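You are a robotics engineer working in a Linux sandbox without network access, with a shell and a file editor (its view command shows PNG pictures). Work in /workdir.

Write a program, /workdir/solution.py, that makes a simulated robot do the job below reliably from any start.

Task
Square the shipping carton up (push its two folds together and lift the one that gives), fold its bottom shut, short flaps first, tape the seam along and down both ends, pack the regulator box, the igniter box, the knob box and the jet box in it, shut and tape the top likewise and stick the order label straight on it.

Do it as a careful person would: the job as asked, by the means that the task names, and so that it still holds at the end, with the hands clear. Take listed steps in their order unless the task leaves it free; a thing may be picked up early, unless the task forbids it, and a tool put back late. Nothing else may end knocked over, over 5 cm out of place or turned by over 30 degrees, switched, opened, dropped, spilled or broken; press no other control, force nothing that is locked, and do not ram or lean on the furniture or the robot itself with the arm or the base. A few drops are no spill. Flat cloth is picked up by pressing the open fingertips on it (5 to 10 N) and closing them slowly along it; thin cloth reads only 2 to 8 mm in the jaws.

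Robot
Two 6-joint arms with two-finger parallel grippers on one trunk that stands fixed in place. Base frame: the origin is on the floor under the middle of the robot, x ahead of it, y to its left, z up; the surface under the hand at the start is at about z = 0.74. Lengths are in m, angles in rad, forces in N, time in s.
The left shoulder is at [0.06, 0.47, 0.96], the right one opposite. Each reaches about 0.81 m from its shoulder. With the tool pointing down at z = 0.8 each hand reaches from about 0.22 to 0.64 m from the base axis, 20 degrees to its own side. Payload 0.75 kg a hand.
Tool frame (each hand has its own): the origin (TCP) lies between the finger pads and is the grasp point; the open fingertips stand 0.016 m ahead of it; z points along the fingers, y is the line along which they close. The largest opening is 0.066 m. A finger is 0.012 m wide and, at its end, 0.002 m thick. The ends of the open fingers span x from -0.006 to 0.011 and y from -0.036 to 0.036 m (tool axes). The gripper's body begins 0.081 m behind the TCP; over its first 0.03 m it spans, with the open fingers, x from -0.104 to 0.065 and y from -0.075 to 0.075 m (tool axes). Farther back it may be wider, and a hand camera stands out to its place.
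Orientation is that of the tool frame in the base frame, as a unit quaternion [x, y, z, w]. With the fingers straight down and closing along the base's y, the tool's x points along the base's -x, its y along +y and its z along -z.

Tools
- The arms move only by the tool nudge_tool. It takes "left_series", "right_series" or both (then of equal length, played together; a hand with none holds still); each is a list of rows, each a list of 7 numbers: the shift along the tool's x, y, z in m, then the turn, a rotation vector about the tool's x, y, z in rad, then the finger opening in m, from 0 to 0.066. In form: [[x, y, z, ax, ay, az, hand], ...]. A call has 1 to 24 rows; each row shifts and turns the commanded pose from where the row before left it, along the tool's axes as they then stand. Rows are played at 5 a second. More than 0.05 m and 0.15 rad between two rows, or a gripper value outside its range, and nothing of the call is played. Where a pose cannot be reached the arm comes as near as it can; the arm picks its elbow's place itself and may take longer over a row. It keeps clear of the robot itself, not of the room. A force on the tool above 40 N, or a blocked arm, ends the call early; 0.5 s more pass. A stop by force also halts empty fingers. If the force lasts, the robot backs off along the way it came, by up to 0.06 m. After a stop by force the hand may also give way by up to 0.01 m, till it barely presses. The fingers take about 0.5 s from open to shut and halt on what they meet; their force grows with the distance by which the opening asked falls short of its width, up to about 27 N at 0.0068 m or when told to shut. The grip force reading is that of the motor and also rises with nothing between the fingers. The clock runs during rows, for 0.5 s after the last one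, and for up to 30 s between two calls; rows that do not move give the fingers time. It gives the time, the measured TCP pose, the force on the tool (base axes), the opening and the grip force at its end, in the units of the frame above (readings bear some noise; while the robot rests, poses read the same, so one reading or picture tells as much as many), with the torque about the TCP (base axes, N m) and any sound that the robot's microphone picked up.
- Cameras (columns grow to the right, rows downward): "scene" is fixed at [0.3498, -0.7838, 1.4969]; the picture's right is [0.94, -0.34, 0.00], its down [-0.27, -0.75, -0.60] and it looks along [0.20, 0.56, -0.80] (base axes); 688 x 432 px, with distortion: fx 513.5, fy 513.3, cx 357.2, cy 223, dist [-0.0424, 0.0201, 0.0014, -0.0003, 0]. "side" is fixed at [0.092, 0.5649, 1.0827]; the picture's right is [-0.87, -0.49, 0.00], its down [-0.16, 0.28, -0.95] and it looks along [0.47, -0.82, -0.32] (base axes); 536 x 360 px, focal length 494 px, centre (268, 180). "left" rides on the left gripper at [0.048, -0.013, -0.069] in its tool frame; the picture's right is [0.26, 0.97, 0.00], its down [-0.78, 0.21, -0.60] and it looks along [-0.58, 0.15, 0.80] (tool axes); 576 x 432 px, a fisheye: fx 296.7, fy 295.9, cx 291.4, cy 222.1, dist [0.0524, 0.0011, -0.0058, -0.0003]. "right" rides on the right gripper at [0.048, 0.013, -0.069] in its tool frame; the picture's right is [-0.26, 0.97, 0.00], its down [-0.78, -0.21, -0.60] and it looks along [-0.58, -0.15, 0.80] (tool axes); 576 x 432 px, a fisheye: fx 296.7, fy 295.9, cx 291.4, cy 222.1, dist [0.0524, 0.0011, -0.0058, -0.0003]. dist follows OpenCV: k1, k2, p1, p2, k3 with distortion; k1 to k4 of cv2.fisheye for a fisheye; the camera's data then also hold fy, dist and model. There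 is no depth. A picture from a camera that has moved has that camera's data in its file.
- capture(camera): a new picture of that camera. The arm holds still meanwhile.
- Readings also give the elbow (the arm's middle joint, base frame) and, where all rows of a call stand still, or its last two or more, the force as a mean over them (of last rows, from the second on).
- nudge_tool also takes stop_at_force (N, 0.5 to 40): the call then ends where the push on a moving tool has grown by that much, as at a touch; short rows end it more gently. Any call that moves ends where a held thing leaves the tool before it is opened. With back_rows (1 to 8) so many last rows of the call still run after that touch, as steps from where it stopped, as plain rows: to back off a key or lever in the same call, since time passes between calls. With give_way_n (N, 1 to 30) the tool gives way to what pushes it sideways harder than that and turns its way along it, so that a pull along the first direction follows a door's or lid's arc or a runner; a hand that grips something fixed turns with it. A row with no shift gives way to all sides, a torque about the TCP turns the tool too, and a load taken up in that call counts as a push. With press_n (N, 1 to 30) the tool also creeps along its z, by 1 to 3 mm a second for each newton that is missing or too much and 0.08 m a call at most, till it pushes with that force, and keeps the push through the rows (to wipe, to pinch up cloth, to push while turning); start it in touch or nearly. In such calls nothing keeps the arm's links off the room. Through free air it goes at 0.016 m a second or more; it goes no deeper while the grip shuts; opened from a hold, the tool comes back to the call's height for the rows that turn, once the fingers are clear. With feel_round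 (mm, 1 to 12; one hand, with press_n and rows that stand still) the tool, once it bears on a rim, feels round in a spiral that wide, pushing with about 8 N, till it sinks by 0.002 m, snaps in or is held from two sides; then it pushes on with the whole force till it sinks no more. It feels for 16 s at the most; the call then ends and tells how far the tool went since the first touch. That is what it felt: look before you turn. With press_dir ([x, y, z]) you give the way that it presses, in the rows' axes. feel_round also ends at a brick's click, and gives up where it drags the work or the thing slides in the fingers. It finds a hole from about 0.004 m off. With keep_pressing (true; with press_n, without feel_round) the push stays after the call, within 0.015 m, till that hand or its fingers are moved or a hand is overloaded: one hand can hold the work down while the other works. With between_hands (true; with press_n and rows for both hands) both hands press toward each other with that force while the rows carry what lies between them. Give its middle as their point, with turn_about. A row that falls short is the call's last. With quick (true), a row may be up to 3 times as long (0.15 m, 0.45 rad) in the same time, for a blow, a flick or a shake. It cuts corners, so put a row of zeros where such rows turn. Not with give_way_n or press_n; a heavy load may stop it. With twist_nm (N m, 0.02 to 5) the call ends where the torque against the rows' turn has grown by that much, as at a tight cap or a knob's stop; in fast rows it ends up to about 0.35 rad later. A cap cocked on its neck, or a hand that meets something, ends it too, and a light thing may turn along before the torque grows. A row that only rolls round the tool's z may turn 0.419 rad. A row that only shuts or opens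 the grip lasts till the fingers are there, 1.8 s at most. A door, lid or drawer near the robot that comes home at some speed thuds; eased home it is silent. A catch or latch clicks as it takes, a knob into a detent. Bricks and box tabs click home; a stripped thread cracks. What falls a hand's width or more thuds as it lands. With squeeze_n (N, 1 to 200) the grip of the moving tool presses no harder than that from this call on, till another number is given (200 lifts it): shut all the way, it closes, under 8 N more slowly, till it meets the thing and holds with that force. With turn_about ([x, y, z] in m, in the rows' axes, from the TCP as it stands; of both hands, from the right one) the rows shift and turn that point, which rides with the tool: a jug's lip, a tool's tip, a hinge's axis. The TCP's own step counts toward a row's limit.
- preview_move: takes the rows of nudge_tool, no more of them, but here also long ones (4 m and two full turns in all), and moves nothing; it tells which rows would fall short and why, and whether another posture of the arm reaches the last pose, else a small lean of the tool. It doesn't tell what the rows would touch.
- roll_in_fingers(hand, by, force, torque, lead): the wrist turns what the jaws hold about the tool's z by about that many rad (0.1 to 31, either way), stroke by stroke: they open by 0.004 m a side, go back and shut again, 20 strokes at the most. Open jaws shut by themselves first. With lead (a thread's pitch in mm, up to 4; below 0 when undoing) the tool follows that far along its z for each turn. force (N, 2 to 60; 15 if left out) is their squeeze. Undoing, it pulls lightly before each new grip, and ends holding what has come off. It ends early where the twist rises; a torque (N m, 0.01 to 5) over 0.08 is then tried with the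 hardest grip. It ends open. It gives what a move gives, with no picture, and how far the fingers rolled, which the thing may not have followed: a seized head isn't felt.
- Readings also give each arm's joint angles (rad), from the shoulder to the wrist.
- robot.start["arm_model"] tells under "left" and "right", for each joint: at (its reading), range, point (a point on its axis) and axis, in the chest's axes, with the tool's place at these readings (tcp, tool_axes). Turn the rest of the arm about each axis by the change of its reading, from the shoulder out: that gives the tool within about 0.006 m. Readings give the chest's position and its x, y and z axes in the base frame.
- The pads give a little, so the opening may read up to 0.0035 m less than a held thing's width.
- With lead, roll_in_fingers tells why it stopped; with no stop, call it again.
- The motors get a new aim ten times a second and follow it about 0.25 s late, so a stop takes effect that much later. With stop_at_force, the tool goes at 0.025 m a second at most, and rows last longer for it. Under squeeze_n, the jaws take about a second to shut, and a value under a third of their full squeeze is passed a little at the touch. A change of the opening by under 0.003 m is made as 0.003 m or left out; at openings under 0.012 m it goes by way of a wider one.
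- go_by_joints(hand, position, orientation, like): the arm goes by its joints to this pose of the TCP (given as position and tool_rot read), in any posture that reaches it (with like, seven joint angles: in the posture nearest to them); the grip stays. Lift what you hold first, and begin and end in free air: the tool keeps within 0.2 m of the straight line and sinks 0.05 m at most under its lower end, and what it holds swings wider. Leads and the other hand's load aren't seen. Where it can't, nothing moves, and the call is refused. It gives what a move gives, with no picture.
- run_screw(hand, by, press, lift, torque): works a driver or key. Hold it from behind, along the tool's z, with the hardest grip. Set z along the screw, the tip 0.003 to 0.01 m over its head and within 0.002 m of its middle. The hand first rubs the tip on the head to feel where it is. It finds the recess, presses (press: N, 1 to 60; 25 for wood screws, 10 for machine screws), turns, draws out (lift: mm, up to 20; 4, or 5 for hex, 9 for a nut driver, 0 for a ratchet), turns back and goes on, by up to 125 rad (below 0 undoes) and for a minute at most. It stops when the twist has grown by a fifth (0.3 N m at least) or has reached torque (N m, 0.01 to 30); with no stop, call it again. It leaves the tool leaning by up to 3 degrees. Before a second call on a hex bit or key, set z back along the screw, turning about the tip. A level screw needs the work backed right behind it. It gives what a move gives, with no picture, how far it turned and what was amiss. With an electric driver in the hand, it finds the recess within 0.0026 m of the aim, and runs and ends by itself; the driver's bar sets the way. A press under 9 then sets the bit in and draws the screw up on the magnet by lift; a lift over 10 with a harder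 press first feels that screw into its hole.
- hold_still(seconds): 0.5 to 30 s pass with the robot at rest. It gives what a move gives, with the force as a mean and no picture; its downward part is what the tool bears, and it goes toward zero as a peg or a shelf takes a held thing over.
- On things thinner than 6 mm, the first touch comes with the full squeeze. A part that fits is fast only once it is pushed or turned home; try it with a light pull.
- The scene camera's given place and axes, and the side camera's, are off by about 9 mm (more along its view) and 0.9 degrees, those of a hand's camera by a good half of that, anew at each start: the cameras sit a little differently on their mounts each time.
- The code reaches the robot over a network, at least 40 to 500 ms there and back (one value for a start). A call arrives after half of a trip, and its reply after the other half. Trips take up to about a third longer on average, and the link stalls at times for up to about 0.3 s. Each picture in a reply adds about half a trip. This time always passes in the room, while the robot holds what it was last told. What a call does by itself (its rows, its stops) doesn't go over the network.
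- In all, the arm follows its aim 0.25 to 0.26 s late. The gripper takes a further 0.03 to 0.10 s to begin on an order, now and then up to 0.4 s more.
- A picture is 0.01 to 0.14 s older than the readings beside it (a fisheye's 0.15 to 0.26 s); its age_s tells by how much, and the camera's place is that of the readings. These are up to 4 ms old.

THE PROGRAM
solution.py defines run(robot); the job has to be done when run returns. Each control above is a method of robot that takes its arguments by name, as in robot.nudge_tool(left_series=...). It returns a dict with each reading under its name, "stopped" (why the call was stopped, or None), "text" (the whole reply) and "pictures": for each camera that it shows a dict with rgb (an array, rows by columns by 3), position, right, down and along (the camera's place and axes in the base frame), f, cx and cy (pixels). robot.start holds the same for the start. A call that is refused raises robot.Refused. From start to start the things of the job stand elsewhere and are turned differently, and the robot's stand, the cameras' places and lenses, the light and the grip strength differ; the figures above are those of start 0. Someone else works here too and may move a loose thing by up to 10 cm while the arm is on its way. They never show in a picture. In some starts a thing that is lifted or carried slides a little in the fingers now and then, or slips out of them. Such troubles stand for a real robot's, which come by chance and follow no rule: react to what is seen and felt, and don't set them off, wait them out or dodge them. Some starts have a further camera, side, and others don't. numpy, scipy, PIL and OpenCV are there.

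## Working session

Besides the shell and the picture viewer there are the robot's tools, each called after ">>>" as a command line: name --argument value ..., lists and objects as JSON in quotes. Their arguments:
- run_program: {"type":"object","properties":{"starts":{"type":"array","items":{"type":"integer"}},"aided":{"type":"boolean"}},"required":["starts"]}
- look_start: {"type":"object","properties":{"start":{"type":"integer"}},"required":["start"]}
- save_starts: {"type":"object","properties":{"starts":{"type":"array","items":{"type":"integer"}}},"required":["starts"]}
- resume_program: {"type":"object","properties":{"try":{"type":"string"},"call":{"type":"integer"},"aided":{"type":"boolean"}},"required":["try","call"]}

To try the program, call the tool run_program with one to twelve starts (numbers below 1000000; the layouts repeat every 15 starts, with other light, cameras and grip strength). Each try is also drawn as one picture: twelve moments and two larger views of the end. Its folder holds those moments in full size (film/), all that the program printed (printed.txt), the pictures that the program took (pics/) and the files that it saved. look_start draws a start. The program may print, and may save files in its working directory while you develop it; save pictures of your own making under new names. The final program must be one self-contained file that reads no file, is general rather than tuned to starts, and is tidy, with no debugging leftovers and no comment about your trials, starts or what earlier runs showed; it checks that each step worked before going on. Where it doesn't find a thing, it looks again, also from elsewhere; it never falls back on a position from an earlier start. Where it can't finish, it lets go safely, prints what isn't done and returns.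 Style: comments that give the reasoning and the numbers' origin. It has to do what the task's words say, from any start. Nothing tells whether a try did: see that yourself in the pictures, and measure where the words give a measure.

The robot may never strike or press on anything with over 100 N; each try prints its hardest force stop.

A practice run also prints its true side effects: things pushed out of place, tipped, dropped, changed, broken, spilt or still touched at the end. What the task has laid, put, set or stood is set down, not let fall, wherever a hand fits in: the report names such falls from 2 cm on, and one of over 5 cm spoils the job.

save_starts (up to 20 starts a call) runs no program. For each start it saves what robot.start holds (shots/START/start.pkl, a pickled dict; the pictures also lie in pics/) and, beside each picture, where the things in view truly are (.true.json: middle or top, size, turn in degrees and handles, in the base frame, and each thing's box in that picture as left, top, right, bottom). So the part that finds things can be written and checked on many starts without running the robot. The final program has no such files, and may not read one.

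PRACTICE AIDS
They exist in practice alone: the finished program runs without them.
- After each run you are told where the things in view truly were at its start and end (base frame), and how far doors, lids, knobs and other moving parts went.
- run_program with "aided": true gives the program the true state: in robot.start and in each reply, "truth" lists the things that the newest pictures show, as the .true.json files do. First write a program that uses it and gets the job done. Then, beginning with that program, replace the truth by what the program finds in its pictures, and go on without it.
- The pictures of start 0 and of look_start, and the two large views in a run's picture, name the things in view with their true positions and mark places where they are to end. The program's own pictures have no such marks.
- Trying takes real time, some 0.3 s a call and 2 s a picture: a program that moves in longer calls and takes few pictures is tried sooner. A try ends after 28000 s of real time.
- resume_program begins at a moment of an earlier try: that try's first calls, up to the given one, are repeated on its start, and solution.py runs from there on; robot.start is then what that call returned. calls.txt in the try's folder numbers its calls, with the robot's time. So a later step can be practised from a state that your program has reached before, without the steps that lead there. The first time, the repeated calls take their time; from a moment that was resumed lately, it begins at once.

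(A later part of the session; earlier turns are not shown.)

```bash
cd /workdir; for f in e3 e3b e3c e4 e5 e6 e7 e8 e9; do echo "=== $f"; cat dev/$f.py; done
```

```text
=== e3
def run(robot):
    b=Bot(robot); L,R=b.L,b.R
    c=b.truth['carton']; a=np.radians(c['yaw']); u=np.array([np.cos(a),np.sin(a),0]); v=np.cross(Z,u); O=np.array([*c['centre'][:2],0.74])
    b.mem.update(u=u,v=v,O=O)
    def RL(t): t=np.radians(t); return frame(-Z*np.cos(t)+u*np.sin(t),-u)
    def RR(t): t=np.radians(t); return frame(-Z*np.cos(t)-u*np.sin(t),-u)
    PL=O-u*0.14; PR=O+u*0.305
    gl=lambda P,t,g=0.066:at(P,RL(t),[0,g/2+0.001,0.016])
    gr=lambda P,t,g=0.0:at(P,RR(t),[0,-g/2,0.016])
    R.grip=0
    b.go({L:gl(PL+Z*0.12,30),R:gr(PR+Z*0.12,5)},step=0.03)
    b.go({L:gl(PL+Z*0.012,30),R:gr(PR+Z*0.012,5)},fix=1)
    b.go({L:gl(PL-Z*0.003,30),R:gr(PR+Z*0.002,5)},touch=[L,R],step=0.004)
    b.save('a')
    for i in range(12):
        b.go({L:(L.dp+u*0.004,L.dR),R:(R.dp-u*0.005,R.dR)},touch=[L,R]); cstate(b)
        if i==4: b.snap('left'); b.snap('right')
        if b.last['stopped']: break
    b.snap('left'); b.snap('right')
=== e3b
def run(robot):
    b=Bot(robot); b.load('011','a'); L,R=b.L,b.R; u=b.mem['u']
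    def RL(t): t=np.radians(t); return frame(-Z*np.cos(t)+u*np.sin(t),-u)
    b.go({L:(L.dp+u*0.016,L.dR),R:(R.dp-u*0.015,R.dR)},touch=[L,R],step=0.004)
    b.go({R:(R.dp-u*0.03,R.dR)},touch=[R],step=0.004)
    P0=R.p.copy(); PL=L.dp+L.dR@[0,0.034,0.016]
    def arc(t,sq):
        t=np.radians(t); return (P0+0.17*(u*(np.cos(t)-1)+Z*(np.sin(t)-np.sin(np.radians(2))))-u*sq,R.dR)
    b.follow({R:[arc(t,0.028-0.001*max(0,t-8)) for t in np.arange(3,25,1.0)]}); cstate(b)
    for g,t in ((0.055,33),(0.044,36),(0.033,40),(0.022,44),(0.011,48),(0.0,52)):
        L.grip=g; b.go({L:at(PL,RL(t),[0,g/2+0.001,0.016])},touch=[L],step=0.003)
    cstate(b); b.save('b')
    for t0 in (25,45,65,80):
        b.follow({R:[arc(t,0.008) for t in np.arange(t0,t0+(20 if t0<60 else 15)+0.1,2.0)]}); cstate(b)
    b.snap('scene'); b.snap('side'); b.save('c')
    b.follow({R:[arc(t,0.0) for t in np.arange(95,50,-3.0)]}); cstate(b)
    b.shift(R,u*0.03+Z*0.03); cstate(b)
    b.call('hold_still',seconds=10); cstate(b); b.snap('scene');
=== e3c
def run(robot):
    b=Bot(robot); L,R=b.L,b.R; L.grip=0; b.snap('scene')
    O,u,v=cframe(b); th=wall(b)
    def RR(t): t=np.radians(t); return frame(-Z*np.cos(t)-u*np.sin(t),-u)
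    def cradle(t,down,side=0.0):
        tau=min(30,90-t/2); a=np.radians(t); k=np.radians(tau)
        C=O+0.12*u+Z*0.0035+0.17*(u*np.cos(a)+Z*np.sin(a))+Z*0.0035+u*0.0035*np.tan(min(a/2,(np.pi-a)/2))
        d=0.068/np.cos(k) if t<60 else 0.068*(np.cos(k)+np.sin(k)/np.tan(a))
        return at(C-u*(d+side)-Z*down,RR(tau),[0,0.034,0.016])
    R.grip=OPEN
    b.go({R:cradle(th,-0.04,-0.02)}); b.go({R:cradle(th,-0.005,-0.01)},fix=1); cstate(b)
    b.follow({R:[cradle(t,0.001) for t in np.arange(th,85,2.0)]}); cstate(b)
    b.go({R:cradle(88,0.004)},touch=[R]); cstate(b)
    b.shift(L,-u*0.02+Z*0.12); cstate(b); b.shift(L,-u*0.15+Z*0.1); b.save('d'); th=88
    for t1 in (120,135,150):
        b.follow({R:[cradle(t,0.004) for t in np.arange(th,t1+0.1,2.0)]}); cstate(b,'bent'); b.snap('scene')
        b.follow({R:[cradle(t,0.002) for t in np.arange(t1,89,-3.0)]}); cstate(b,'back')
        b.shift(R,Z*0.06+u*0.04,step=0.005); cstate(b,'free')
        th=wall(b); O,u,v=cframe(b); b.save(f'e{t1}')
        if t1==150: break
        b.go({R:cradle(th,-0.04,-0.02)}); b.go({R:cradle(th,-0.005,-0.005)}); b.go({R:cradle(th,0.004)},touch=[R],step=0.004); cstate(b)
=== e4
def run(robot):
    b=Bot(robot); L,R=b.L,b.R
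    P=np.array([0.38,-0.08,0.93])
    p,Q=aim('left',np.array([0.38,0.14,1.0]),P+Z*0.07,(0,0,-1)); log(p,Q,ik('left',p,Q))
    servo(b,{R:(P,DOWN,0.066)},2)
    b.joints(L,p+Y*0.03,Q); servo(b,{L:(p,Q,0.066)},2)
    for a,g in((0,0.066),(np.pi/2,0.066),(np.pi/2,0.0),(-np.pi/2,0.066)):
        servo(b,{R:(P,rz(a/2)@DOWN,g)},0) if a<0 else 0
        servo(b,{R:(P,rz(a)@DOWN,g)},3); b.snap('left'); log('POSE',R.p,R.R.tolist(),L.p)
=== e5
def run(robot):
    b=Bot(robot); rng=np.random.default_rng(0); h=b.R
    for i in range(10):
        go(b,{h:(np.array([0.45,-0.3,0.9])+rng.uniform(-1,1,3)*[0.08,0.15,0.05],DOWN,None)})
    P=np.array([0.58,-0.42,0.78]); t=0.4; Q=frame(-Z*np.cos(t)+X*np.sin(t),Y); P=np.array([0.62,-0.33,0.78])
    go(b,{h:(P+Z*0.05,Q,0.0)}); go(b,{h:(P,Q,0.0)})
    b.move(h,h.cp-Z*0.04,step=0.003,stop_at_force=4)
    b.move(h,h.cp-Z*0.008)
    for i in range(3): b.move(h,h.cp+X*0.005)
    b.move(h,h.cp-Z*0.005); b.move(h,h.cp-Z*0.005)
    for i in range(2): b.move(h,h.cp+X*0.005)
    b.move(h,h.cp+Z*0.04); go(b,{h:(P,Q,0.0)})
    b.play({h:b.line(h,n=10)},press_n=4,press_dir=list(h.cR.T@-Z)); log(b.last['text'][-300:])
    b.move(h,h.cp+X*0.02,step=0.004,press_n=4,press_dir=list(h.cR.T@-Z))
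    b.move(h,h.cp-X*0.02,step=0.004,press_n=4,press_dir=list(h.cR.T@-Z))
    b.move(h); b.move(h,h.cp+Z*0.04); b.move(h,h.cp-Z*0.02)
=== e6
def run(robot):
    b=Bot(robot); b.load('013','c'); L,R=b.L,b.R; u=b.mem['u']
    def arcp(t): t=np.radians(t); return 0.17*(u*np.cos(t)+Z*np.sin(t))
    P=R.dp-arcp(95); cur=[95]
    def to(t1,off=0.0,st=1.0):
        b.follow({R:[(P+u*off+arcp(t),R.dR) for t in np.linspace(cur[0],t1,int(abs(t1-cur[0])/st)+2)]}); cur[0]=t1
    for n in (0,0,0,0,1,4,10,20):
        to(28,0.008,2); log('>> rest',wall(b)); 
        to(95,0.002,3); log('>> held',wall(b),n*30)
        for i in range(n): b.call('hold_still',seconds=30)
    to(28,0.008,2); log('>> rest',wall(b)); 
=== e7
def run(robot):
    b=Bot(robot); L,R=b.L,b.R
    C=np.array([0.61,-0.595,0.769]); RG=rz(np.radians(18)); G=gun_grip(); b.mem['G']=G
    p,Rt=C+RG@G[0],RG@G[1]; log(ik('right',p,Rt))
    b.go({R:(np.array([0.42,-0.5,1.0]),DOWN)})
    b.joints(R,p+Z*0.12,Rt); R.grip=0.05
    b.go({R:(p+Z*0.05,Rt)},fix=1); b.snap('right'); log(b.truth.get('red tape gun'))
    b.go({R:(p,Rt)},step=0.01,fix=1); b.jaws({R:0}); b.snap('right'); log(b.truth.get('red tape gun'))
    b.shift(R,Z*0.12,step=0.01); b.snap('right'); log(b.truth.get('red tape gun')); b.save('a')
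    t=Y; P=np.array([0.46,-0.42,0.90]); RG1=gun_axes(t,20)
    p1,R1=gun_tool(G,P,RG1); log(ik('right',p1,R1))
    b.shift(R,Z*0.15)
    for f in np.linspace(0,1,6): log(between((R.dp,R.dR),(p1,R1),n=5)[int(f*4.9)][0],[q.round(1) for q in ik('right',*between((R.dp,R.dR),(p1,R1),n=5)[int(f*4.9)])])
    b.joints(R,p1,R1); b.go({R:(p1,R1)},fix=1); b.snap('scene'); b.snap('right'); log(b.truth.get('red tape gun'),P-RG1@ROLLER); b.save('b')
=== e8
def run(robot):
    b=Bot(robot); b.load('017','b'); L,R=b.L,b.R; G=b.mem['G']; b.snap('scene')
    O,u,v=cframe(b); W=O-u*0.035
    b.shift(L,Y*0.2)
    for P,t,lean,d in ((W+v*0.02,-v,10,0.1),(W+v*0.08,-v,-15,0.09),(O+u*0.27+v*0.115,-u,10,0.15),(O+u*0.2+v*0.115,-u,10,0.15)):
        RG=gun_axes(t,lean); P=P+RG[:,2]*0.013; P[2]=0.79
        b.go({R:gun_tool(G,P,RG)},fix=1)
        P[2]=0.748; b.go({R:gun_tool(G,P,RG)},touch=[R],step=0.004); gstate(b,P,RG)
        P=P+t*d; b.go({R:gun_tool(G,P,RG)},touch=[R],step=0.005); gstate(b,P,RG)
        P[2]=0.79; b.go({R:gun_tool(G,P,RG)},touch=[R],step=0.005); b.snap('scene'); cstate(b)
=== e9
def run(robot):
    b=Bot(robot); L,R=b.L,b.R; L.grip=0; R.grip=0.05
    O,u,v,n,th=cpose(b); log(O,u,v,n,th); a=np.radians(th); w=u*np.cos(a)+n*np.sin(a)
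    b.shift(L,-u*0.02+Z*0.12); b.shift(L,-u*0.15+Z*0.1); b.shift(R,Z*0.14+u*0.05)
    P=O+w*0.168-v*0.118; C=O+w*0.084; best=None
    pit=np.radians(22)
    for yaw in (25,35,15):
      for s in (1,-1):
        k=np.radians(yaw); R0=frame(v*np.cos(k)-u*np.sin(k),s*n)
        def pose(f,lift=0.03):
            M=rot(-u*np.radians(f)); c=C.copy(); c[:2]+=(np.array([0.41,-0.12])-C[:2])*f/90
            low=min((M@(q-C))[2] for q in (O+v*0.136,O-v*0.136,O+v*0.136+w*0.168))
            c[2]=0.742-low+lift*np.sin(np.radians(2*f))
            return c+M@(P-C),rot(-u*max(pit,np.radians(f)))@R0
        path=[pose(f) for f in np.arange(0,90.1,3)]; R1=path[0][1]
        pre=[(P-R1[:,2]*0.05+Z*0.1,R1),(P-R1[:,2]*0.05,R1)]
        ch=chain('right',pre+path); log(yaw,s,R0[:,0],[(c[0].round(1),c[-1].round(1)) for c in ch])
        if ch and best is None: best=(ch[0],pre,path)
    ch,pre,path=best
    b.joints(R,*pre[0],like=ch[0]); b.go({R:pre[1]},fix=1); b.go({R:path[0]},step=0.01,fix=1); cstate(b); b.jaws({R:0.015}); R.grip=0; b.snap('scene')
    for i in range(0,30,6):
        b.follow({R:path[i+1:i+7]}); cstate(b)
        if i==12: b.snap('scene')
    b.snap('scene'); b.save('a'); b.jaws({R:0.03}); cstate(b); b.go({R:(R.dp-R.dR[:,2]*0.07,R.dR)}); b.snap('scene'); cstate(b); log(cpose(b)); b.save('b')
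```

```bash
cd /workdir; cat dev/lib1.py; for r in 013 016 017 018 019 020 021 022 023 024 025 026 027 028; do echo "== $r: $(ls runs/${r}*/ | tr '\n' ' ')"; done
```

```text
OPEN=0.066
TIP=np.array([0,0,0.016])
def band(side,q):
    p,R,e,w=fk(side,q,True); r=lambda a:np.hypot(*(a-SH[side])[:2]); load=(r(p)+r(w))/2
    mid=np.array([0,0.2+3.2*(load-0.39),-0.1,0,0.15,0]); half=np.array([0.17,1.0+1.4*(load-0.39),0.45,0.2,0.25,0.22])
    return np.radians(np.array([mid-half,mid+half]))
def between(a,b,step=0.02,turn=0.09,n=None):
    (p0,R0),(p,R)=a,b; p=np.asarray(p,float); w=rotvec(R0.T@R)
    if n is None: n=max(1,int(np.ceil(np.linalg.norm(p-p0)/step)),int(np.ceil(np.linalg.norm(w)/turn)))
    return [(p0+(p-p0)*i/n,R0@rot(w*i/n)) for i in range(1,n+1)]
HULL=np.array([[0,y,0.016] for y in(-0.036,0.036)]+[[x,y,-0.081] for x in(-0.104,-0.02,0.065) for y in(-0.075,0,0.075)]+[[0.09,0,-0.06],[0.09,0,-0.11],[-0.104,0,-0.14],[0.045,0,-0.2],[-0.045,0,-0.2],[0,0.045,-0.2],[0,-0.045,-0.2]])
class Hand:
    def __init__(s,side): s.side=side; s.way=np.zeros(6,int); s.grip=OPEN
    def read(s,r):
        k=s.side
        s.p=np.array(r[k+'_position']); s.R=Rot.from_quat(r[k+'_tool_rot']).as_matrix()
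        s.F=np.array(r.get(k+'_mean force',r[k+'_contact_force'])); s.M=np.array(r[k+'_moment']); s.gap=r[k+'_finger_gap']; s.gf=r[k+'_gripper_force']
        s.q=np.delete(r[k+'_joint angles'],2); q=s.near(s.p,s.R,s.q)
        if q is not None and np.abs(q-s.q).max()<0.01: s.q=q
    def near(s,p,R,q0=None):
        q0=s.q if q0 is None else q0
        c=ik(s.side,np.asarray(p,float),R)
        return min(c,key=lambda q:np.abs(q-q0).sum()) if c else None
    def here(s): s.dp,s.dR,s.qd=s.p.copy(),s.R.copy(),s.q.copy()
    def sync(s): s.cp,s.cR=s.p.copy(),s.R.copy(); s.here()
    def settle(s,q0):
        """after a move in free air: joints that moved lie at the edge of their friction band"""
        qc=s.near(s.cp,s.cR); B=band(s.side,s.q)
        if qc is not None:
            e=np.clip(s.q-qc,B[0],B[1]); edge=B[s.way,np.arange(6)]
            e=np.where((s.q-q0)*(1-2*s.way)>0.006,edge,e)
            s.cp,s.cR=fk(s.side,s.q-e)
        s.here()
    def commands(s,path):
        out=[]; p0,R0=s.cp,s.cR; bad=None
        for p,R in path:
            qd=s.near(p,R,s.qd)
            if qd is None: bad=p; pc,Rc=p,R
            else:
                if np.abs(qd-s.qd).max()>0.6: log('JUMP',s.side,qd,s.qd)
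                d=qd-s.qd; m=np.abs(d)>0.0015; s.way=np.where(m,(d<0).astype(int),s.way); s.qd=np.where(m,qd,s.qd)
                pc,Rc=fk(s.side,qd-band(s.side,qd)[s.way,np.arange(6)])
            n=np.linalg.norm(pc-p0)
            if n>0.049: pc=p0+(pc-p0)*0.049/n
            w=rotvec(R0.T@Rc); n=np.linalg.norm(w)
            if n>0.148: Rc=R0@rot(w*0.148/n)
            out.append((pc,Rc)); p0,R0=pc,Rc
        s.dp,s.dR=np.asarray(p,float),R
        if bad is not None: log('UNREACHABLE',s.side,bad)
        return out
class Bot:
    def __init__(s,robot):
        s.robot=robot; s.n=0; s.L=Hand('left'); s.R=Hand('right'); s.truth={}; s.mem={}
        r=robot.start
        if 'left_position' not in r: r=robot.hold_still(seconds=0.5); s.n+=1
        s.take(r)
        for h in (s.L,s.R): h.sync()
    def take(s,r):
        if 'left_position' in r: s.L.read(r); s.R.read(r); s.clock=r['clock']
        s.mem.setdefault('seen',{})
        if 'truth' in r:
            s.truth={t['name'].replace('shipping carton ','').replace('shipping ',''):t for t in r['truth']}; s.mem.setdefault('seen',{}).update(s.truth)
        s.last=r
    def call(s,name,**k):
        r=getattr(s.robot,name)(**k); s.n+=1; s.take(r); return r
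    def snap(s,cam): return Cam(s.call('capture',camera=cam)['pictures'][cam])
    def follow(s,paths,free=(),**k):
        """paths: {hand: [(p,R),...]}; hands in 'free' touch nothing"""
        n=max(len(v) for v in paths.values())+1
        cmd={h:h.commands(v+[v[-1]]*(n-len(v))) for h,v in paths.items()}
        q0={h:h.q.copy() for h in paths}
        for i in range(0,n,24):
            a={}; ends={}; m=min(24,n-i)
            for h in (s.L,s.R):
                p0,R0=h.cp,h.cR; rows=[]
                for p,R in (cmd[h][i:i+24] if h in cmd else [(p0,R0)]*m):
                    rows.append([*map(float,R0.T@(p-p0)),*map(float,rotvec(R0.T@R)),float(h.grip)] if h in cmd else [0.]*6+[float(h.grip)]); p0,R0=p,R
                a[h.side+'_series']=rows; ends[h]=(h.cp,p0,R0)
            r=s.call('nudge_tool',**a,**k)
            for h in paths: h.cp,h.cR=ends[h][1:]
            extra=[l[:150] for l in r['text'].split('\n') if not l.startswith(('left_','right_','chest','clock','left joints','right joints','stops so'))]
            if 'out of reach' in r['text']: r['stopped']=r['stopped'] or 'short'
            if r['stopped']: break
        for h in paths: log(s.n,h.side[0],h.p.round(3),'miss',((h.p-h.dp)*1000).round(),np.degrees(rotvec(h.R@h.dR.T)).round(),'F',h.F.round(),'g',round(h.gap*1000,1),*extra); extra=[]
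        if r['stopped']:
            for h in (s.L,s.R):
                if "row's line" in r['text']:
                    if h not in cmd: continue
                    j=min(int(re.search(r'in row (\d+)',r['text']).group(1))-1+i,n-1)
                    p0=ends[h][0] if j==i else cmd[h][j-1][0]; d=cmd[h][j][0]-p0
                    h.cp=p0+d*((h.p-p0)@d)/(d@d) if d@d>1e-10 else p0; h.cR=cmd[h][j][1]; h.here()
                else: h.sync()
        else:
            for h in free: h.settle(q0[h])
        return r
    def press(s,h,path,force,way,lead=3):
        d=path[len(path)//2][1].T@way
        r=s.follow({h:[(h.dp,h.dR)]*lead+path},press_n=force,press_dir=[float(v) for v in d])
        k=way*((h.p-h.dp)@way); h.cp=h.cp+k; h.dp=h.dp+k
        return r
    def go(s,goals,step=0.02,turn=0.09,fix=0,touch=(),tol=0.002,**k):
        """goals {hand:(p,R)}; hands in 'touch' are in contact"""
        for it in range(fix+1):
            if it and all(np.linalg.norm(h.p-g[0])<tol for h,g in goals.items() if h not in touch): break
            n=max(len(between((h.dp,h.dR),g,step,turn)) for h,g in goals.items())
            r=s.follow({h:between((h.dp,h.dR),g,n=n) for h,g in goals.items()},[h for h in goals if h not in touch],**k)
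            if r['stopped']: break
        return r
    def shift(s,h,d,touch=False,**k): return s.go({h:(h.dp+d,h.dR)},touch=[h] if touch else (),**k)
    def jaws(s,grips,rows=3,**k):
        for h,g in grips.items(): h.grip=g
        r=s.call('nudge_tool',**{h.side+'_series':[[0.]*6+[float(h.grip)]]*rows for h in (s.L,s.R)},**k)
        log(s.n,'jaws',*[(h.side[0],round(h.gap*1000,1),h.gf) for h in grips],r['stopped'] or '')
    def room(s,side,q):
        p,R=fk(side,q); P=p+HULL@R.T; d=P[:,2]-0.80
        c=s.mem.get('obst')
        if c is not None:
            C,t,top=c; e=np.abs(np.c_[(P-C)@t,(P-C)@np.cross(Z,t)])-[0.125,0.09]; e=np.c_[e,P[:,2]-top]
            d=np.minimum(d,np.linalg.norm(np.maximum(e,0),axis=1)+np.minimum(e.max(1),0))
        return min(d.min(),(0.72+0.4*(P[:,2]-0.9)-P[:,0]).min(),np.maximum(P[:,0]-0.16,P[:,2]-0.86).min())
    def route(s,h,q1):
        q0=h.qd; S=np.linspace(0,1,21); best=None
        need=np.minimum(0.03,np.minimum(s.room(h.side,q0)-0.003+0.2*S,s.room(h.side,q1)-0.003+0.2*(1-S)))
        for up in np.arange(0,0.8,0.1):
            f=lambda x:q0+(q1-q0)*x-np.array([0,up,0,0,0,0])*np.sin(np.pi*x)
            m=min(s.room(h.side,f(x))-n for x,n in zip(S,need))
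            if not best or m>best[0]: best=(m,up,[fk(h.side,f(x)) for x in np.linspace(0,1,201)])
            if m>=0: break
        ps=best[2]; cost=np.cumsum([0]+[max(np.linalg.norm(c[0]-a[0])/0.04,np.linalg.norm(rotvec(a[1].T@c[1]))/0.13) for a,c in zip(ps,ps[1:])])
        n=int(np.ceil(cost[-1]))+1; log('route',h.side,'up',best[1],round(best[0],3),n)
        return [ps[min(200,i)] for i in np.searchsorted(cost,np.linspace(0,cost[-1],n+1)[1:-1])]+[ps[-1]]
    def joints(s,h,p,R,like=None):
        q=h.near(p,R,like)
        if q[4]*h.q[4]<0:
            log('BRANCH'); k=h.q.copy(); k[:3]=np.array([0.2,-0.2,1.4]); s.follow({h:s.route(h,k)},[h]); k[3:]=q[3:]; pk,Rk=fk(h.side,k)
            s.call('go_by_joints',hand=h.side,position=[float(v) for v in pk],orientation=[float(v) for v in Rot.from_matrix(Rk).as_quat()],like=[float(v) for v in np.insert(k,2,0)]); h.cp,h.cR=pk,Rk; h.here()
        return s.follow({h:s.route(h,q)},[h])
    def save(s,name):
        d={k:v for k,v in s.__dict__.items() if k not in('robot','last')}
        pickle.dump(dict(d,L=s.L.__dict__,R=s.R.__dict__),open(f'state_{name}.pkl','wb')); log('SAVED',name,'clock',s.clock)
    def load(s,run,name):
        d=pickle.load(open(glob.glob(f'/workdir/runs/{run}*/state_{name}.pkl')[0],'rb'))
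        s.L.__dict__.update(d.pop('L')); s.R.__dict__.update(d.pop('R')); d['n']+=s.n
        if abs(d.get('clock',s.clock)-s.clock)>2: raise SystemExit(f"wrong call: clock {s.clock} for {d['clock']}")
        s.__dict__.update(d)
def cstate(b,tag=''):
    t=b.truth; c=t.get('carton')
    s=' '.join(f"{''.join(w[0] for w in k.split())}={v['now']:.0f}" for k,v in sorted(t.items()) if 'now' in v and abs(v['now'])>1.5 and k not in('back wall',))
    log('   >>',tag,c and (c['centre'],c['yaw'],c['tilt']),s)
def aim(side,cam,target,up):
    al=unit(np.array(target)-cam); dn=unit(-np.array(up,float)+al*np.dot(up,al))
    C=np.column_stack([np.cross(dn,al),dn,al]); U,_,V=np.linalg.svd(CAMR[side]); R=C@(U@V).T
    return np.array(cam)-R@CAMP[side],R
def at(P,R,t): return (np.asarray(P,float)-R@np.asarray(t,float),R)
def cframe(b):
    c=b.truth['carton']; a=np.radians(c['yaw']); u=np.array([np.cos(a),np.sin(a),0]); return np.array([*c['centre'][:2],0.74]),u,np.cross(Z,u)
def wall(b):
    for k in('left wall','right wall'):
        if k in b.truth: return b.truth[k]['now']
    return 180-b.truth['back wall']['now']
def chain(side,poses,margin=0.05):
    """joint paths that run through all poses without a jump"""
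    out=[]
    for q in ik(side,*poses[0]):
        qs=[q]
        for p,R in poses[1:]:
            c=ik(side,p,R)
            if not c: break
            q=min(c,key=lambda k:np.abs(k-q).sum())
            if np.abs(q-qs[-1]).max()>0.9: break
            qs.append(q)
        else:
            if np.all(np.array(qs)>LIM[:,0]+margin) and np.all(np.array(qs)<LIM[:,1]-margin): out.append(np.array(qs))
    return out
def cpose(b):
    """true carton: front wall centre, axes u, v (to the top), n (inward), wall angle"""
    t=b.truth; v=u=None
    if 'carton' not in t or not any('front' in k or 'back ' in k and 'flap' in k for k in t): b.snap('scene'); t=b.truth
    for k in('left wall','right wall','back wall'):
        if k in t: v=-unit(t[k]['axis'])
    for k,s in(('front bottom flap',-1),('front top flap',1),('back bottom flap',1),('back top flap',-1)):
        if k in t: u=s*unit(t[k]['axis'])
    u=unit(u-v*(u@v)); return np.array(t['carton']['centre']),u,v,np.cross(u,v),wall(b)
def stand(b):
    """true standing carton: centre on the table, long axis u (to the right), v = Z x u, direction w of the short walls"""
    S=b.mem['seen']; O=np.array(S['carton']['centre']); u=az(S['carton']['yaw']); n=np.cross(Z,u); n=n*np.sign(n@(np.array(S['carton inside']['top'])-O))
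    th=S['left wall']['now']; w=n; C=O+w*0.087; C[2]=0.74
    u=unit(u*[1,1,0]); w=unit(w*[1,1,0])
    if u[1]>0: u=-u
    b.mem['obst']=(C,u,0.93 if O[2]<0.83 else O[2]+0.137)
    v=np.cross(Z,u)
    return C,u,v,w*np.sign(w@v)
def az(a): return np.array([np.cos(np.radians(a)),np.sin(np.radians(a)),0])
def dense(poses,step=0.03,turn=0.15):
    return [poses[0]]+[k for a,c in zip(poses,poses[1:]) for k in between(a,c,step,turn)]
def pick(h,options,reach=0.595,far=0.02):
    """options: [(cost,poses,tag)] -> tag, joint chain of the cheapest feasible one"""
    best=None
    for cost,poses,tag in options:
        if best and cost>=best[0]: continue
        if max(np.linalg.norm(p-R[:,2]*TOOL-SH[h.side]) for p,R in poses)>reach: continue
        for ch in chain(h.side,dense(poses)):
            c=cost+far*np.abs(ch[0]-h.q).sum()+0.5*(ch[0][4]<0)
            if not best or c<best[0]: best=(c,tag,ch)
    if not best: raise SystemExit('no posture for '+h.side)
    log('pick',h.side,best[1],best[2][0].round(1),best[2][-1].round(1)); return best[1],best[2]

BODY=np.array([[x,y,z] for x in np.linspace(-0.104,0.065,6) for y in(-0.075,-0.03,0.03,0.075) for z in(-0.081,-0.11)]+[[0,y,z] for y,z in((-0.04,0),(0.04,0),(-0.06,-0.04),(0.06,-0.04))]+[[0.09,0,-0.06],[0.09,0,-0.11]])
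def gapto(b,p,R):
    C,t,top=b.mem['obst']; P=p+BODY@R.T
    e=np.abs(np.c_[(P-C)@t,(P-C)@np.cross(Z,t)])-[0.125,0.09]; e=np.c_[e,P[:,2]-top]
    return (np.linalg.norm(np.maximum(e,0),axis=1)+np.minimum(e.max(1),0)).min()
== 013: calls.txt film film.png log.txt pics printed.txt solution.py state_b.pkl state_c.pkl 
== 016: calls.txt film film.png log.txt pics printed.txt solution.py 
== 017: calls.txt film film.png log.txt pics printed.txt solution.py state_a.pkl state_b.pkl 
== 018: calls.txt film film.png log.txt pics printed.txt solution.py state_c.pkl state_d.pkl 
== 019: calls.txt film film.png log.txt pics printed.txt solution.py 
== 020: calls.txt film film.png log.txt pics printed.txt solution.py 
== 021: calls.txt film film.png log.txt pics printed.txt solution.py 
== 022: calls.txt film film.png log.txt pics printed.txt solution.py 
== 023: calls.txt film film.png log.txt pics printed.txt solution.py state_a.pkl state_b.pkl 
== 024: calls.txt film film.png log.txt pics printed.txt solution.py 
== 025: calls.txt film film.png log.txt pics printed.txt solution.py state_a.pkl state_b.pkl state_c.pkl state_d.pkl state_e.pkl 
== 026: calls.txt film film.png log.txt pics printed.txt solution.py state_a.pkl state_b.pkl 
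== 027: calls.txt film film.png log.txt pics printed.txt solution.py state_a.pkl state_b.pkl 
== 028: calls.txt film film.png log.txt pics printed.txt solution.py state_a.pkl state_b.pkl 
```

```bash
cd /workdir; for f in e10 e11 e12 e32 e33 e34; do echo "=== $f"; cat dev/$f.py; done; cat dev/mock.py dev/s1.py dev/build dev/lg
```

```text
=== e10
def run(robot):
    b=Bot(robot); L,R=b.L,b.R
    b.shift(L,Y*0.25)
    def pv(h,p,Rr):
        r=robot.preview_move(**{h.side+'_series':[[*map(float,h.cR.T@(p-h.cp)),*map(float,rotvec(h.cR.T@Rr)),0.03]]}); return r
    r=pv(R,np.array([0.30,-0.32,0.87]),frame([1,1,0],Z)); log(r)
    for nm,Rr,xs in (('down',DOWN,(0.1,0.15,0.2,0.25)),('fwd45',frame([1,0,-1],Y),(0.25,0.3,0.35)),('fwd20',frame([1,0,-0.36],Y),(0.3,0.35,0.4)),('fwd0',frame([1,0,0],Z),(0.3,0.35,0.4,0.45)),('left',frame([0,1,0],Z),(0.2,0.25,0.3))):
        for x in xs:
            for y in (-0.25,-0.1):
                r=pv(R,np.array([x,y,1.0]),Rr); 
                t=robot.preview_move(right_series=[[*map(float,R.cR.T@(np.array([x,y,1.0])-R.cp)),*map(float,rotvec(R.cR.T@Rr)),0.03]]+[[*map(float,Rr.T@(-Z*0.02)),0,0,0,0.03]]*12)['text']
                log(nm,x,y,t[:200].replace('\n',' '))
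=== e11
def run(robot):
    b=Bot(robot); L,R=b.L,b.R; L.grip=0; R.grip=0.045
    b.snap('scene'); O,u,v,n,th=cpose(b); log(O,u,v,n,th); O[2]=0.74
    def arc(t,s=0.12): t=np.radians(t); return O+0.12*u+s*(u*np.cos(t)+Z*np.sin(t))+0.002*Z
    def RR(g,s=-1): g=np.radians(g); return frame(-u*np.cos(g)-Z*np.sin(g),s*v)
    RL=frame(u,Z)
    b.shift(R,Z*0.08+u*0.02)
    b.joints(R,*at(arc(th)+u*0.1+Z*0.15,RR(15),TIP),like=[-0.1,0.7,1.8,1.4,1.5,-2.5])
    b.go({R:at(arc(th)+u*0.1,RR(15),TIP)},fix=1); cstate(b)
    b.go({R:at(arc(th)+u*0.01,RR(15),TIP)},step=0.01); cstate(b); b.snap('scene')
    for t0,t1 in ((th,50),(50,62)):
        b.follow({R:[at(arc(t),RR(15),TIP) for t in np.linspace(t0,t1,10)]}); cstate(b)
    b.go({L:(L.dp-u*0.03+Z*0.14,L.dR)}); cstate(b); L.grip=OPEN
    O,u,v,n,th=cpose(b); O[2]=0.74; C=O+Z*0.12
    b.go({L:(L.dp-u*0.08+Z*0.06,L.dR)})
    b.joints(L,*at(C-0.16*u+Z*0.08,RL,TIP),like=[0.7,0.9,1.6,-0.9,-1.1,-1.1])
    b.go({L:at(C-0.13*u,RL,TIP)},fix=1); cstate(b); b.snap('scene'); b.save('a')
    for k in (0.012,0.0,-0.006):
        b.go({L:at(C-(0.12+k)*u,RL,TIP),R:at(C+(0.12+k)*u,RR(5),TIP)},touch=[L,R],step=0.004); cstate(b)
    b.snap('scene'); b.save('b')
    def turned(pose,f,up):
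        M=rot(-u*np.radians(f)); return C+Z*up+M@(pose[0]-C),M@pose[1]
    fs=np.arange(0,90.1,3); ups=np.interp(fs,[0,15,45,80,90],[0,0.05,0.08,0.06,0.04])
    pl,pr=(L.dp,L.dR),(R.dp,R.dR)
    for i in range(0,30,10):
        b.follow({h:[turned(p,f,k) for f,k in zip(fs[i+1:i+11],ups[i+1:i+11])] for h,p in((L,pl),(R,pr))}); cstate(b)
    b.snap('scene'); b.save('c')
    b.go({h:(h.dp-Z*0.026,h.dR) for h in (L,R)},touch=[L,R],step=0.004); cstate(b); b.save('d')
    for i in range(3):
        b.go({L:(L.dp-u*0.015,L.dR),R:(R.dp+u*0.015,R.dR)},touch=[L,R],step=0.003); cstate(b)
    b.snap('scene'); b.save('e'); log(cpose(b))
=== e12
def run(robot):
    b=Bot(robot); b.load('026','b'); L,R=b.L,b.R; L.grip=R.grip=0
    C,u,v,w=stand(b); log(C,u,v,w); zh=0.876+0.047
    def pose(s,f,r=0.066,tau=32,out=0):
        o=unit(np.cross(w,Z))*s; o=unit(o+u*s*min(1,f/60)*3); f=np.radians(f); t=np.radians(tau)
        P=C*[1,1,0]+Z*zh+u*s*0.116+r*(Z*np.cos(f)-o*np.sin(f))+(0.006+out)*(o*np.cos(f)+Z*np.sin(f))
        return at(P,frame(-u*s*np.sin(t)-Z*np.cos(t),v*s),TIP)
    for h,s in((L,-1),(R,1)):
        p,Rr=pose(s,0,out=0.03); ch=chain(h.side,[(p+Z*0.06,Rr)]+[pose(s,f) for f in range(0,130,10)]); log(h.q,[(c[0].round(1),c[-1].round(1)) for c in ch])
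        b.joints(h,p+Z*0.06,Rr,like=min(ch,key=lambda c:np.abs(c[0]-h.q).sum())[0])
    b.go({L:pose(-1,0,out=0.012),R:pose(1,0,out=0.012)},fix=1); cstate(b); b.save('a')
    def fold(f0,f1):
        fs=np.linspace(f0,f1,int(abs(f1-f0)/4)+2)
        b.follow({h:[pose(s,f,tau=np.interp(f,[90,130],[32,22])) for f in fs] for h,s in((L,-1),(R,1))}); cstate(b,f1)
    for f0,f1 in((0,30),(30,60),(60,90)): fold(f0,f1)
    b.snap('scene'); b.snap('left'); b.snap('right')
    for f0,f1 in((90,50),(50,20),(20,90),(90,125),(125,70),(70,35),(35,125),(125,35),(35,125),(125,35)): fold(f0,f1)
    b.snap('scene'); b.save('b')
=== e32
def lab(b,tag=''):
    for k in b.truth:
        if 'label' in k and 'feeder' not in k: log('   LABEL',tag,{x:y for x,y in b.truth[k].items() if x not in('name','box')},re.findall(r'heard.*',b.last['text']))
def run(robot):
    b=Bot(robot); L,R=b.L,b.R
    S=b.mem['seen']
    S.update({'carton':dict(centre=[0.379,-0.154,0.876],yaw=-41,tilt=0),'carton inside':dict(top=[0.436,-0.088,0.921]),'left wall':dict(now=87.7),
      'igniter box':dict(centre=[0.501,0.209,0.755],yaw=177,size=[0.045,0.085,0.03])})
    C,u,v,w=stand(b)
    move_box(b,'igniter',np.array([0.53,0.345,0.74]),X,over=0.85)
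    peek(b,R,(0.58,-0.3,0.93),(0.72,-0.2,0.85))
    a=az(-18); E=np.array([0.668,0.168,0.815])-a*0.057
    def tool(P,d,pitch,k=1):
        p=np.radians(pitch); z=d*np.cos(p)-Z*np.sin(p); return at(P,frame(z,Z*k),TIP)
    k,ch=pick(L,[(0,[tool(E-a*0.06+Z*0.1,a,15,k),tool(E+a*0.018,a,15,k),tool(E+Z*0.15,a,15,k),tool(C*[1,1,0]+v*0.045-u*0.04+Z*0.95,u,20,k)],k) for k in(1,-1)])
    L.grip=0.03
    b.joints(L,*tool(E-a*0.06+Z*0.1,a,15,k),like=ch[0]); b.go({L:tool(E-a*0.03+Z*0.005,a,15,k)},fix=1); b.snap('left'); b.snap('side'); lab(b)
    b.go({L:tool(E+a*0.017-Z*0.002,a,15,k)},fix=1,step=0.008); b.jaws({L:0}); b.snap('left'); b.snap('side'); lab(b); b.save('a')
    for i,d in enumerate((-a*0.01+Z*0.01,-a*0.02+Z*0.02,-a*0.03+Z*0.02,-a*0.04+Z*0.04)):
        b.shift(L,d,step=0.005); b.snap('side'); lab(b,i)
    b.snap('left'); b.mem.update(k=k); b.save('b')
=== e33
def lab(b,tag=''):
    for k in b.truth:
        if 'label' in k and 'feeder' not in k: log('   LABEL',tag,{x:y for x,y in b.truth[k].items() if x not in('name','box','size')},re.findall(r'heard.*',b.last['text']))
def run(robot):
    b=Bot(robot); b.load('058','b'); L,R=b.L,b.R; k=b.mem['k']; C=np.array([0.436,-0.088,0.929]); u=az(-41); v=az(49); T=C+v*0.044; log(T)
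    def tool(P,d,pitch,k=1):
        p=np.radians(pitch); z=d*np.cos(p)-Z*np.sin(p); return at(P,frame(z,Z*k),TIP)
    def pr(s,dz,e=0.0,g=0):
        return at(T+u*s+v*e+Z*dz,frame(-Z+v*0.5-u*0.15,u),TIP)
    _,ch=pick(R,[(0,[pr(0.04,0.08),pr(0.04,0),pr(-0.05,0)],0)]); R.grip=0; b.joints(R,*pr(0.06,0.14,-0.05),like=ch[0])
    b.shift(L,Z*0.13); b.go({L:tool(T-u*0.026+Z*0.075,u,22,k)},fix=1); b.snap('side'); lab(b)
    def seq(*hs):
        for h,s in hs: b.go({L:tool(T-u*s+Z*h,u,22,k)},step=0.005); b.snap('side'); lab(b,h)
    seq((0.05,0.026),(0.025,0.036),(0.008,0.04))
    b.go({R:pr(0.04,0.03)},fix=1); b.snap('right'); b.go({R:pr(0.04,-0.015)},step=0.005,touch=[R]); b.snap('side'); lab(b,'pressed'); b.save('a')
    b.jaws({L:0.008}); b.snap('side'); lab(b,'open')
    b.shift(L,-u*0.02,step=0.004); b.snap('side'); lab(b,'out'); b.shift(L,-u*0.04+Z*0.01,step=0.006); b.snap('side'); lab(b,'out'); b.shift(L,-u*0.06+Z*0.05)
    b.go({R:pr(-0.05,-0.012)},step=0.008,touch=[R]); b.shift(R,Z*0.1); b.snap('right'); b.shift(R,Z*0.05-v*0.1); b.snap('side'); lab(b,'end'); b.save('b')
=== e34
def run(robot):
    b=Bot(robot); L,R=b.L,b.R; T0=dict(b.truth)
    c=b.truth.get('carton') or dict(centre=[0.45,-0.15,0.74],yaw=-90); u=az(c['yaw']); M=np.array(c['centre'])+u*0.085; v=np.cross(Z,u)
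    K=np.array([M+u*i*0.205+v*j*0.136 for i in(-1,1) for j in(-1,1)]); rng=np.random.default_rng(int(abs(M[0]*1e4))); data=[]
    home=np.array([0.2,-0.2,1.4,0,1.2,0])
    for h,o in((R,L),(L,R)):
        b.follow({o:b.route(o,home*[-2,1,1,1,1,1])},[o]); qs=[]
        while len(qs)<22:
            q=np.array([rng.uniform(0,1.2),rng.uniform(-0.3,0.9),rng.uniform(0.6,2.4),rng.uniform(-2.8,2.8),rng.uniform(0.3,2.0),rng.uniform(-2.9,2.9)])
            p,Rr=fk(h.side,q); cp=p+Rr@CAMP[h.side]; d=(K-cp)@(Rr@CAMR[h.side]); ax=np.degrees(np.arctan2(d[:,0],d[:,2])); ay=np.degrees(np.arctan2(d[:,1],np.hypot(d[:,0],d[:,2])))
            if b.room(h.side,q)>0.05 and p[0]<0.6 and cp[2]>0.92 and ((np.abs(ax)<48)&(ay>-36)&(ay<16)).sum()>=3 and np.linalg.norm(cp-M)<0.6: qs.append(q)
        while qs:
            q=qs.pop(int(np.argmin([np.abs(k-h.q).max() for k in qs])))
            b.follow({h:b.route(h,q)},[h]); b.call('hold_still',seconds=0.5); r=b.call('capture',camera=h.side)
            data.append(dict(side=h.side,q=h.q.copy(),way=h.way.copy(),p=h.p,R=h.R,pic=r['pictures'][h.side],truth=r.get('truth')))
    pickle.dump(dict(data=data,start=robot.start),open('cal.pkl','wb'))
import sys,numpy as np,pickle,os
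from scipy.spatial.transform import Rotation as Rot
class Mock:
    """kinematics only: plays rows exactly"""
    class Refused(Exception): pass
    def __init__(s,g,q=None,truth=None):
        s.g=g; s.t=0; s.truth=truth; s.q=q or {'left':np.array([0.955,0.532,0.946,0,1.677,0.953]),'right':np.array([0.583,0.257,1.456,0,1.44,0.579])}
        s.P={k:g['forward'](k,v) for k,v in s.q.items()}; s.gap={'left':0.066,'right':0.066}; s.start=s.reply()
    def reply(s,text=''):
        r={'clock':s.t,'stopped':None,'text':text,'pictures':{}}
        for k in s.q:
            p,R=s.g['forward'](k,s.q[k]); r.update({k+'_position':list(p),k+'_tool_rot':list(Rot.from_matrix(R).as_quat()),k+'_contact_force':[0,0,0],k+'_moment':[0,0,0],k+'_finger_gap':s.gap[k],k+'_gripper_force':0,k+'_joint angles':list(np.insert(s.q[k],2,0))})
        if s.truth: r['truth']=s.truth
        return r
    def nudge_tool(s,**a):
        text=''
        for k in s.q:
            rows=a.get(k+'_series',[]); assert len(rows)<=24
            for row in rows:
                assert np.linalg.norm(row[:3])<=0.05 and np.linalg.norm(row[3:6])<=0.15 and 0<=row[6]<=0.066,row
                p,R=s.P[k]; s.P[k]=(p+R@row[:3],R@Rot.from_rotvec(row[3:6]).as_matrix()); s.gap[k]=row[6]
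                c=s.g['inverse'](k,s.P[k]); q=min(c,key=lambda q:np.abs(q-s.q[k]).sum()) if c else None
                if q is None or np.abs(q-s.q[k]).max()>0.9: print('MOCK out of reach',k,s.P[k][0].round(3),s.q[k].round(1)); text='out of reach'; s.P[k]=(p,R); break
                s.q[k]=q
        s.t+=0.2*len(rows)+0.8
        return s.reply(text)
    def go_by_joints(s,hand,position,orientation,like):
        print('MOCK go_by_joints',hand); s.q[hand]=np.delete(like,2); s.P[hand]=s.g['forward'](hand,s.q[hand]); return s.reply()
    def hold_still(s,seconds): s.t+=seconds; return s.reply()
    def capture(s,camera):
        s.t+=0.5; return dict(pictures={camera:dict(position=[0,0,0],right=[1,0,0],down=[0,1,0],along=[0,0,1],f=300,fy=300,dist=[0]*4,cx=0,cy=0,rgb=np.zeros((9,9,3),np.uint8))},text='')
if __name__=='__main__':
    os.chdir('/tmp'); g={}; exec(open('/workdir/solution.py').read(),g); g['Shot']=lambda *a:None; m=Mock(g); g['run'](m); print('mock ok',round(m.t),'s')
VIEWS = {"right": [((0.36, -0.30, 1.18), (0.46, -0.24), -40), ((0.42, -0.52, 1.14), (0.55, -0.56), 0), ((0.50, -0.60, 1.04), (0.46, -0.36), -110),
                   ((0.28, -0.55, 1.02), (0.50, -0.38), 40), ((0.48, -0.34, 1.10), (0.45, -0.24), 110), ((0.36, -0.10, 1.08), (0.45, -0.25), 160), ((0.38, -0.12, 1.08), (0.45, 0.06), 0)],
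         "left": [((0.36, 0.20, 1.16), (0.46, 0.13), 40), ((0.50, 0.34, 1.04), (0.45, 0.12), 100), ((0.28, 0.32, 1.02), (0.46, 0.10), -30), ((0.48, 0.20, 1.08), (0.44, 0.10), -110),
                  ((0.34, 0.04, 1.08), (0.45, 0.14), -160), ((0.35, 0.04, 1.10), (0.45, -0.18), 20), ((0.48, 0.12, 1.05), (0.45, -0.12), 70)]}
def run(robot):
    rig = Rig(robot); rig.debug(robot.start)
    rig.rest(rig.left)
    for arm in (rig.right, rig.left):
        for eye, target, roll in VIEWS[arm.side]:
            rig.view(arm, np.array(eye), level(target, TABLE), roll)
        rig.rest(arm)
    pickle.dump(rig.truth, open('truth.pkl', 'wb'))
#!/bin/bash
# build [extra files]: development build with debug lines
cd /workdir; cat src/[a-y]_*.py "$@" > solution.py; python3 -m py_compile solution.py
#!/usr/bin/env python3
import sys,glob,re,os
d=os.environ.get('RUN') and glob.glob('/workdir/runs/'+os.environ['RUN']+'*')[0] or sorted(glob.glob('/workdir/runs/*'))[-1]
calls=[(int(l.split()[0]),float(l.split()[1]),l.split()[3]) for l in open(d+'/calls.txt') if re.match(r'\d+ [\d.]+ s',l)]
for l in open(d+'/log.txt'):
    m=re.match(r'SAVED (\S+) clock ([\d.]+)',l)
    if m: l=f"SAVED {m[1]} {os.path.basename(d)} call {min((c for c in calls if c[2]!='capture'),key=lambda c:abs(c[1]-float(m[2])))[0]}"
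    l=re.sub(r' +',' ',l.rstrip()).replace('[ ','[').replace(' ]',']').replace('. ',' ').replace('.]',']').replace('-0 ','0 ').replace('-0]','0]')
    if re.search(sys.argv[1] if len(sys.argv)>1 else '.',l): print(l[:int(sys.argv[2]) if len(sys.argv)>2 else 200])
```

```bash
cd /workdir; for r in 016 018 019 020 021 022 023 024 025 026 027; do echo "=========== $r  $(head -3 runs/${r}*/calls.txt | tr '\n' ' ' | cut -c1-200)"; awk '/^def run\(robot\)/{f=1} f' runs/${r}*/solution.py | head -3 | cut -c1-170; done; echo; awk '/^def run\(robot\)/{f=1} f' runs/016*/solution.py; RUN=016 dev/lg '>>' 150
```

```text
=========== 016  1 3.0 s nudge_tool 2 5.0 s nudge_tool 3 6.0 s nudge_tool 
def run(robot):
    b=Bot(robot); b.load('013','c'); L,R=b.L,b.R; u=b.mem['u']
    def arcp(t): t=np.radians(t); return 0.17*(u*np.cos(t)+Z*np.sin(t))
=========== 018  1 4.0 s nudge_tool 2 6.3 s go_by_joints 3 7.9 s nudge_tool 
def run(robot):
    b=Bot(robot); b.load('017','b'); L,R=b.L,b.R; G=b.mem['G']
    p,Rl=aim('left',np.array([0.36,-0.17,0.87]),(0.46,-0.38,0.78),Z*-1); log(ik('left',p,Rl))
=========== 019  1 4.0 s nudge_tool 2 6.3 s go_by_joints 3 7.9 s nudge_tool 
def run(robot):
    b=Bot(robot); b.load('017','b'); L,R=b.L,b.R; G=b.mem['G']; t=Y
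    for lean,d,deep in ((0,1,0.012),(-20,1,0.012),(-38,1,0.012),(20,-1,0.012),(45,1,0.012),(10,1,0.025)):
=========== 020  1 4.0 s nudge_tool 2 6.3 s go_by_joints 3 7.9 s nudge_tool 
def run(robot):
    b=Bot(robot); b.load('017','b'); L,R=b.L,b.R; G=b.mem['G']; b.snap('scene')
    O,u,v=cframe(b); W=O-u*0.035
=========== 021  1 3.0 s nudge_tool 2 5.0 s nudge_tool 3 6.0 s nudge_tool 
def run(robot):
    b=Bot(robot); b.load('013','c'); L,R=b.L,b.R; u=b.mem['u']
    def arcp(t): t=np.radians(t); return 0.17*(u*np.cos(t)+Z*np.sin(t))
=========== 022  1 3.0 s nudge_tool 2 5.0 s nudge_tool 3 6.0 s nudge_tool 
def run(robot):
    b=Bot(robot); b.load('013','c'); L,R=b.L,b.R; u=b.mem['u']
    def arcp(t): t=np.radians(t); return 0.17*(u*np.cos(t)+Z*np.sin(t))
=========== 023  1 3.0 s nudge_tool 2 5.0 s nudge_tool 3 6.0 s nudge_tool 
def run(robot):
    b=Bot(robot); L,R=b.L,b.R; L.grip=0; R.grip=0.04
    O,u,v,n,th=cpose(b); log(O,u,v,n,th); a=np.radians(th); w=u*np.cos(a)+n*np.sin(a)
=========== 024  1 3.4 s nudge_tool 2 3.5 s preview_move 3 3.6 s preview_move 
def run(robot):
    b=Bot(robot); L,R=b.L,b.R
    b.shift(L,Y*0.25)
=========== 025  1 3.0 s nudge_tool 2 5.0 s nudge_tool 3 6.0 s nudge_tool 
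def run(robot):
    b=Bot(robot); L,R=b.L,b.R; L.grip=0; R.grip=0.045
    b.snap('scene'); O,u,v,n,th=cpose(b); log(O,u,v,n,th); O[2]=0.74
=========== 026  1 3.0 s nudge_tool 2 5.0 s nudge_tool 3 6.0 s nudge_tool 
def run(robot):
    b=Bot(robot); L,R=b.L,b.R; L.grip=0; R.grip=0.05
    O,u,v,n,th=cpose(b); log(O,u,v,n,th); a=np.radians(th); w=u*np.cos(a)+n*np.sin(a)
=========== 027  1 3.0 s nudge_tool 2 5.0 s nudge_tool 3 6.0 s nudge_tool 
def run(robot):
    b=Bot(robot); b.load('026','b'); L,R=b.L,b.R; L.grip=R.grip=0
    C,u,v,w=stand(b); log(C,u,v,w); zh=0.876+0.047

def run(robot):
    b=Bot(robot); b.load('013','c'); L,R=b.L,b.R; u=b.mem['u']
    def arcp(t): t=np.radians(t); return 0.17*(u*np.cos(t)+Z*np.sin(t))
    P=R.dp-arcp(95)
    for t0,t1 in ((95,105),(105,115),(115,122)):
        b.follow({R:[(P+arcp(t),R.dR) for t in np.arange(t0,t1+.1,2.0)]}); cstate(b)
    b.snap('scene'); b.call('hold_still',seconds=5)
    for t0,t1 in ((122,90),(90,70),(70,55),(55,40),(40,25)):
        b.follow({R:[(P+u*0.012+arcp(t),R.dR) for t in np.arange(t0,t1-.1,-2.0)]}); cstate(b)
    b.shift(R,u*0.03+Z*0.03); cstate(b); b.snap('scene')
 >> ([0.444, -0.186, 0.749], -85.0, 1) lw=115 rw=115
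 >> ([0.446, -0.208, 0.766], -86.0, 4) lw=135 rw=135
 >> ([0.45, -0.201, 0.757], -86.0, 7) lw=135 rw=135
 >> ([0.443, -0.19, 0.742], -87.0, 0) lw=98 rw=98
 >> ([0.443, -0.19, 0.743], -87.0, 2) lw=78 rw=78
 >> ([0.447, -0.161, 0.742], -87.0, 0) lw=53 rw=53
 >> ([0.446, -0.161, 0.742], -86.0, 0) lw=50 rw=50
 >> ([0.446, -0.161, 0.742], -86.0, 0) lw=50 rw=50
 >> ([0.446, -0.161, 0.742], -86.0, 0) lw=50 rw=50
```

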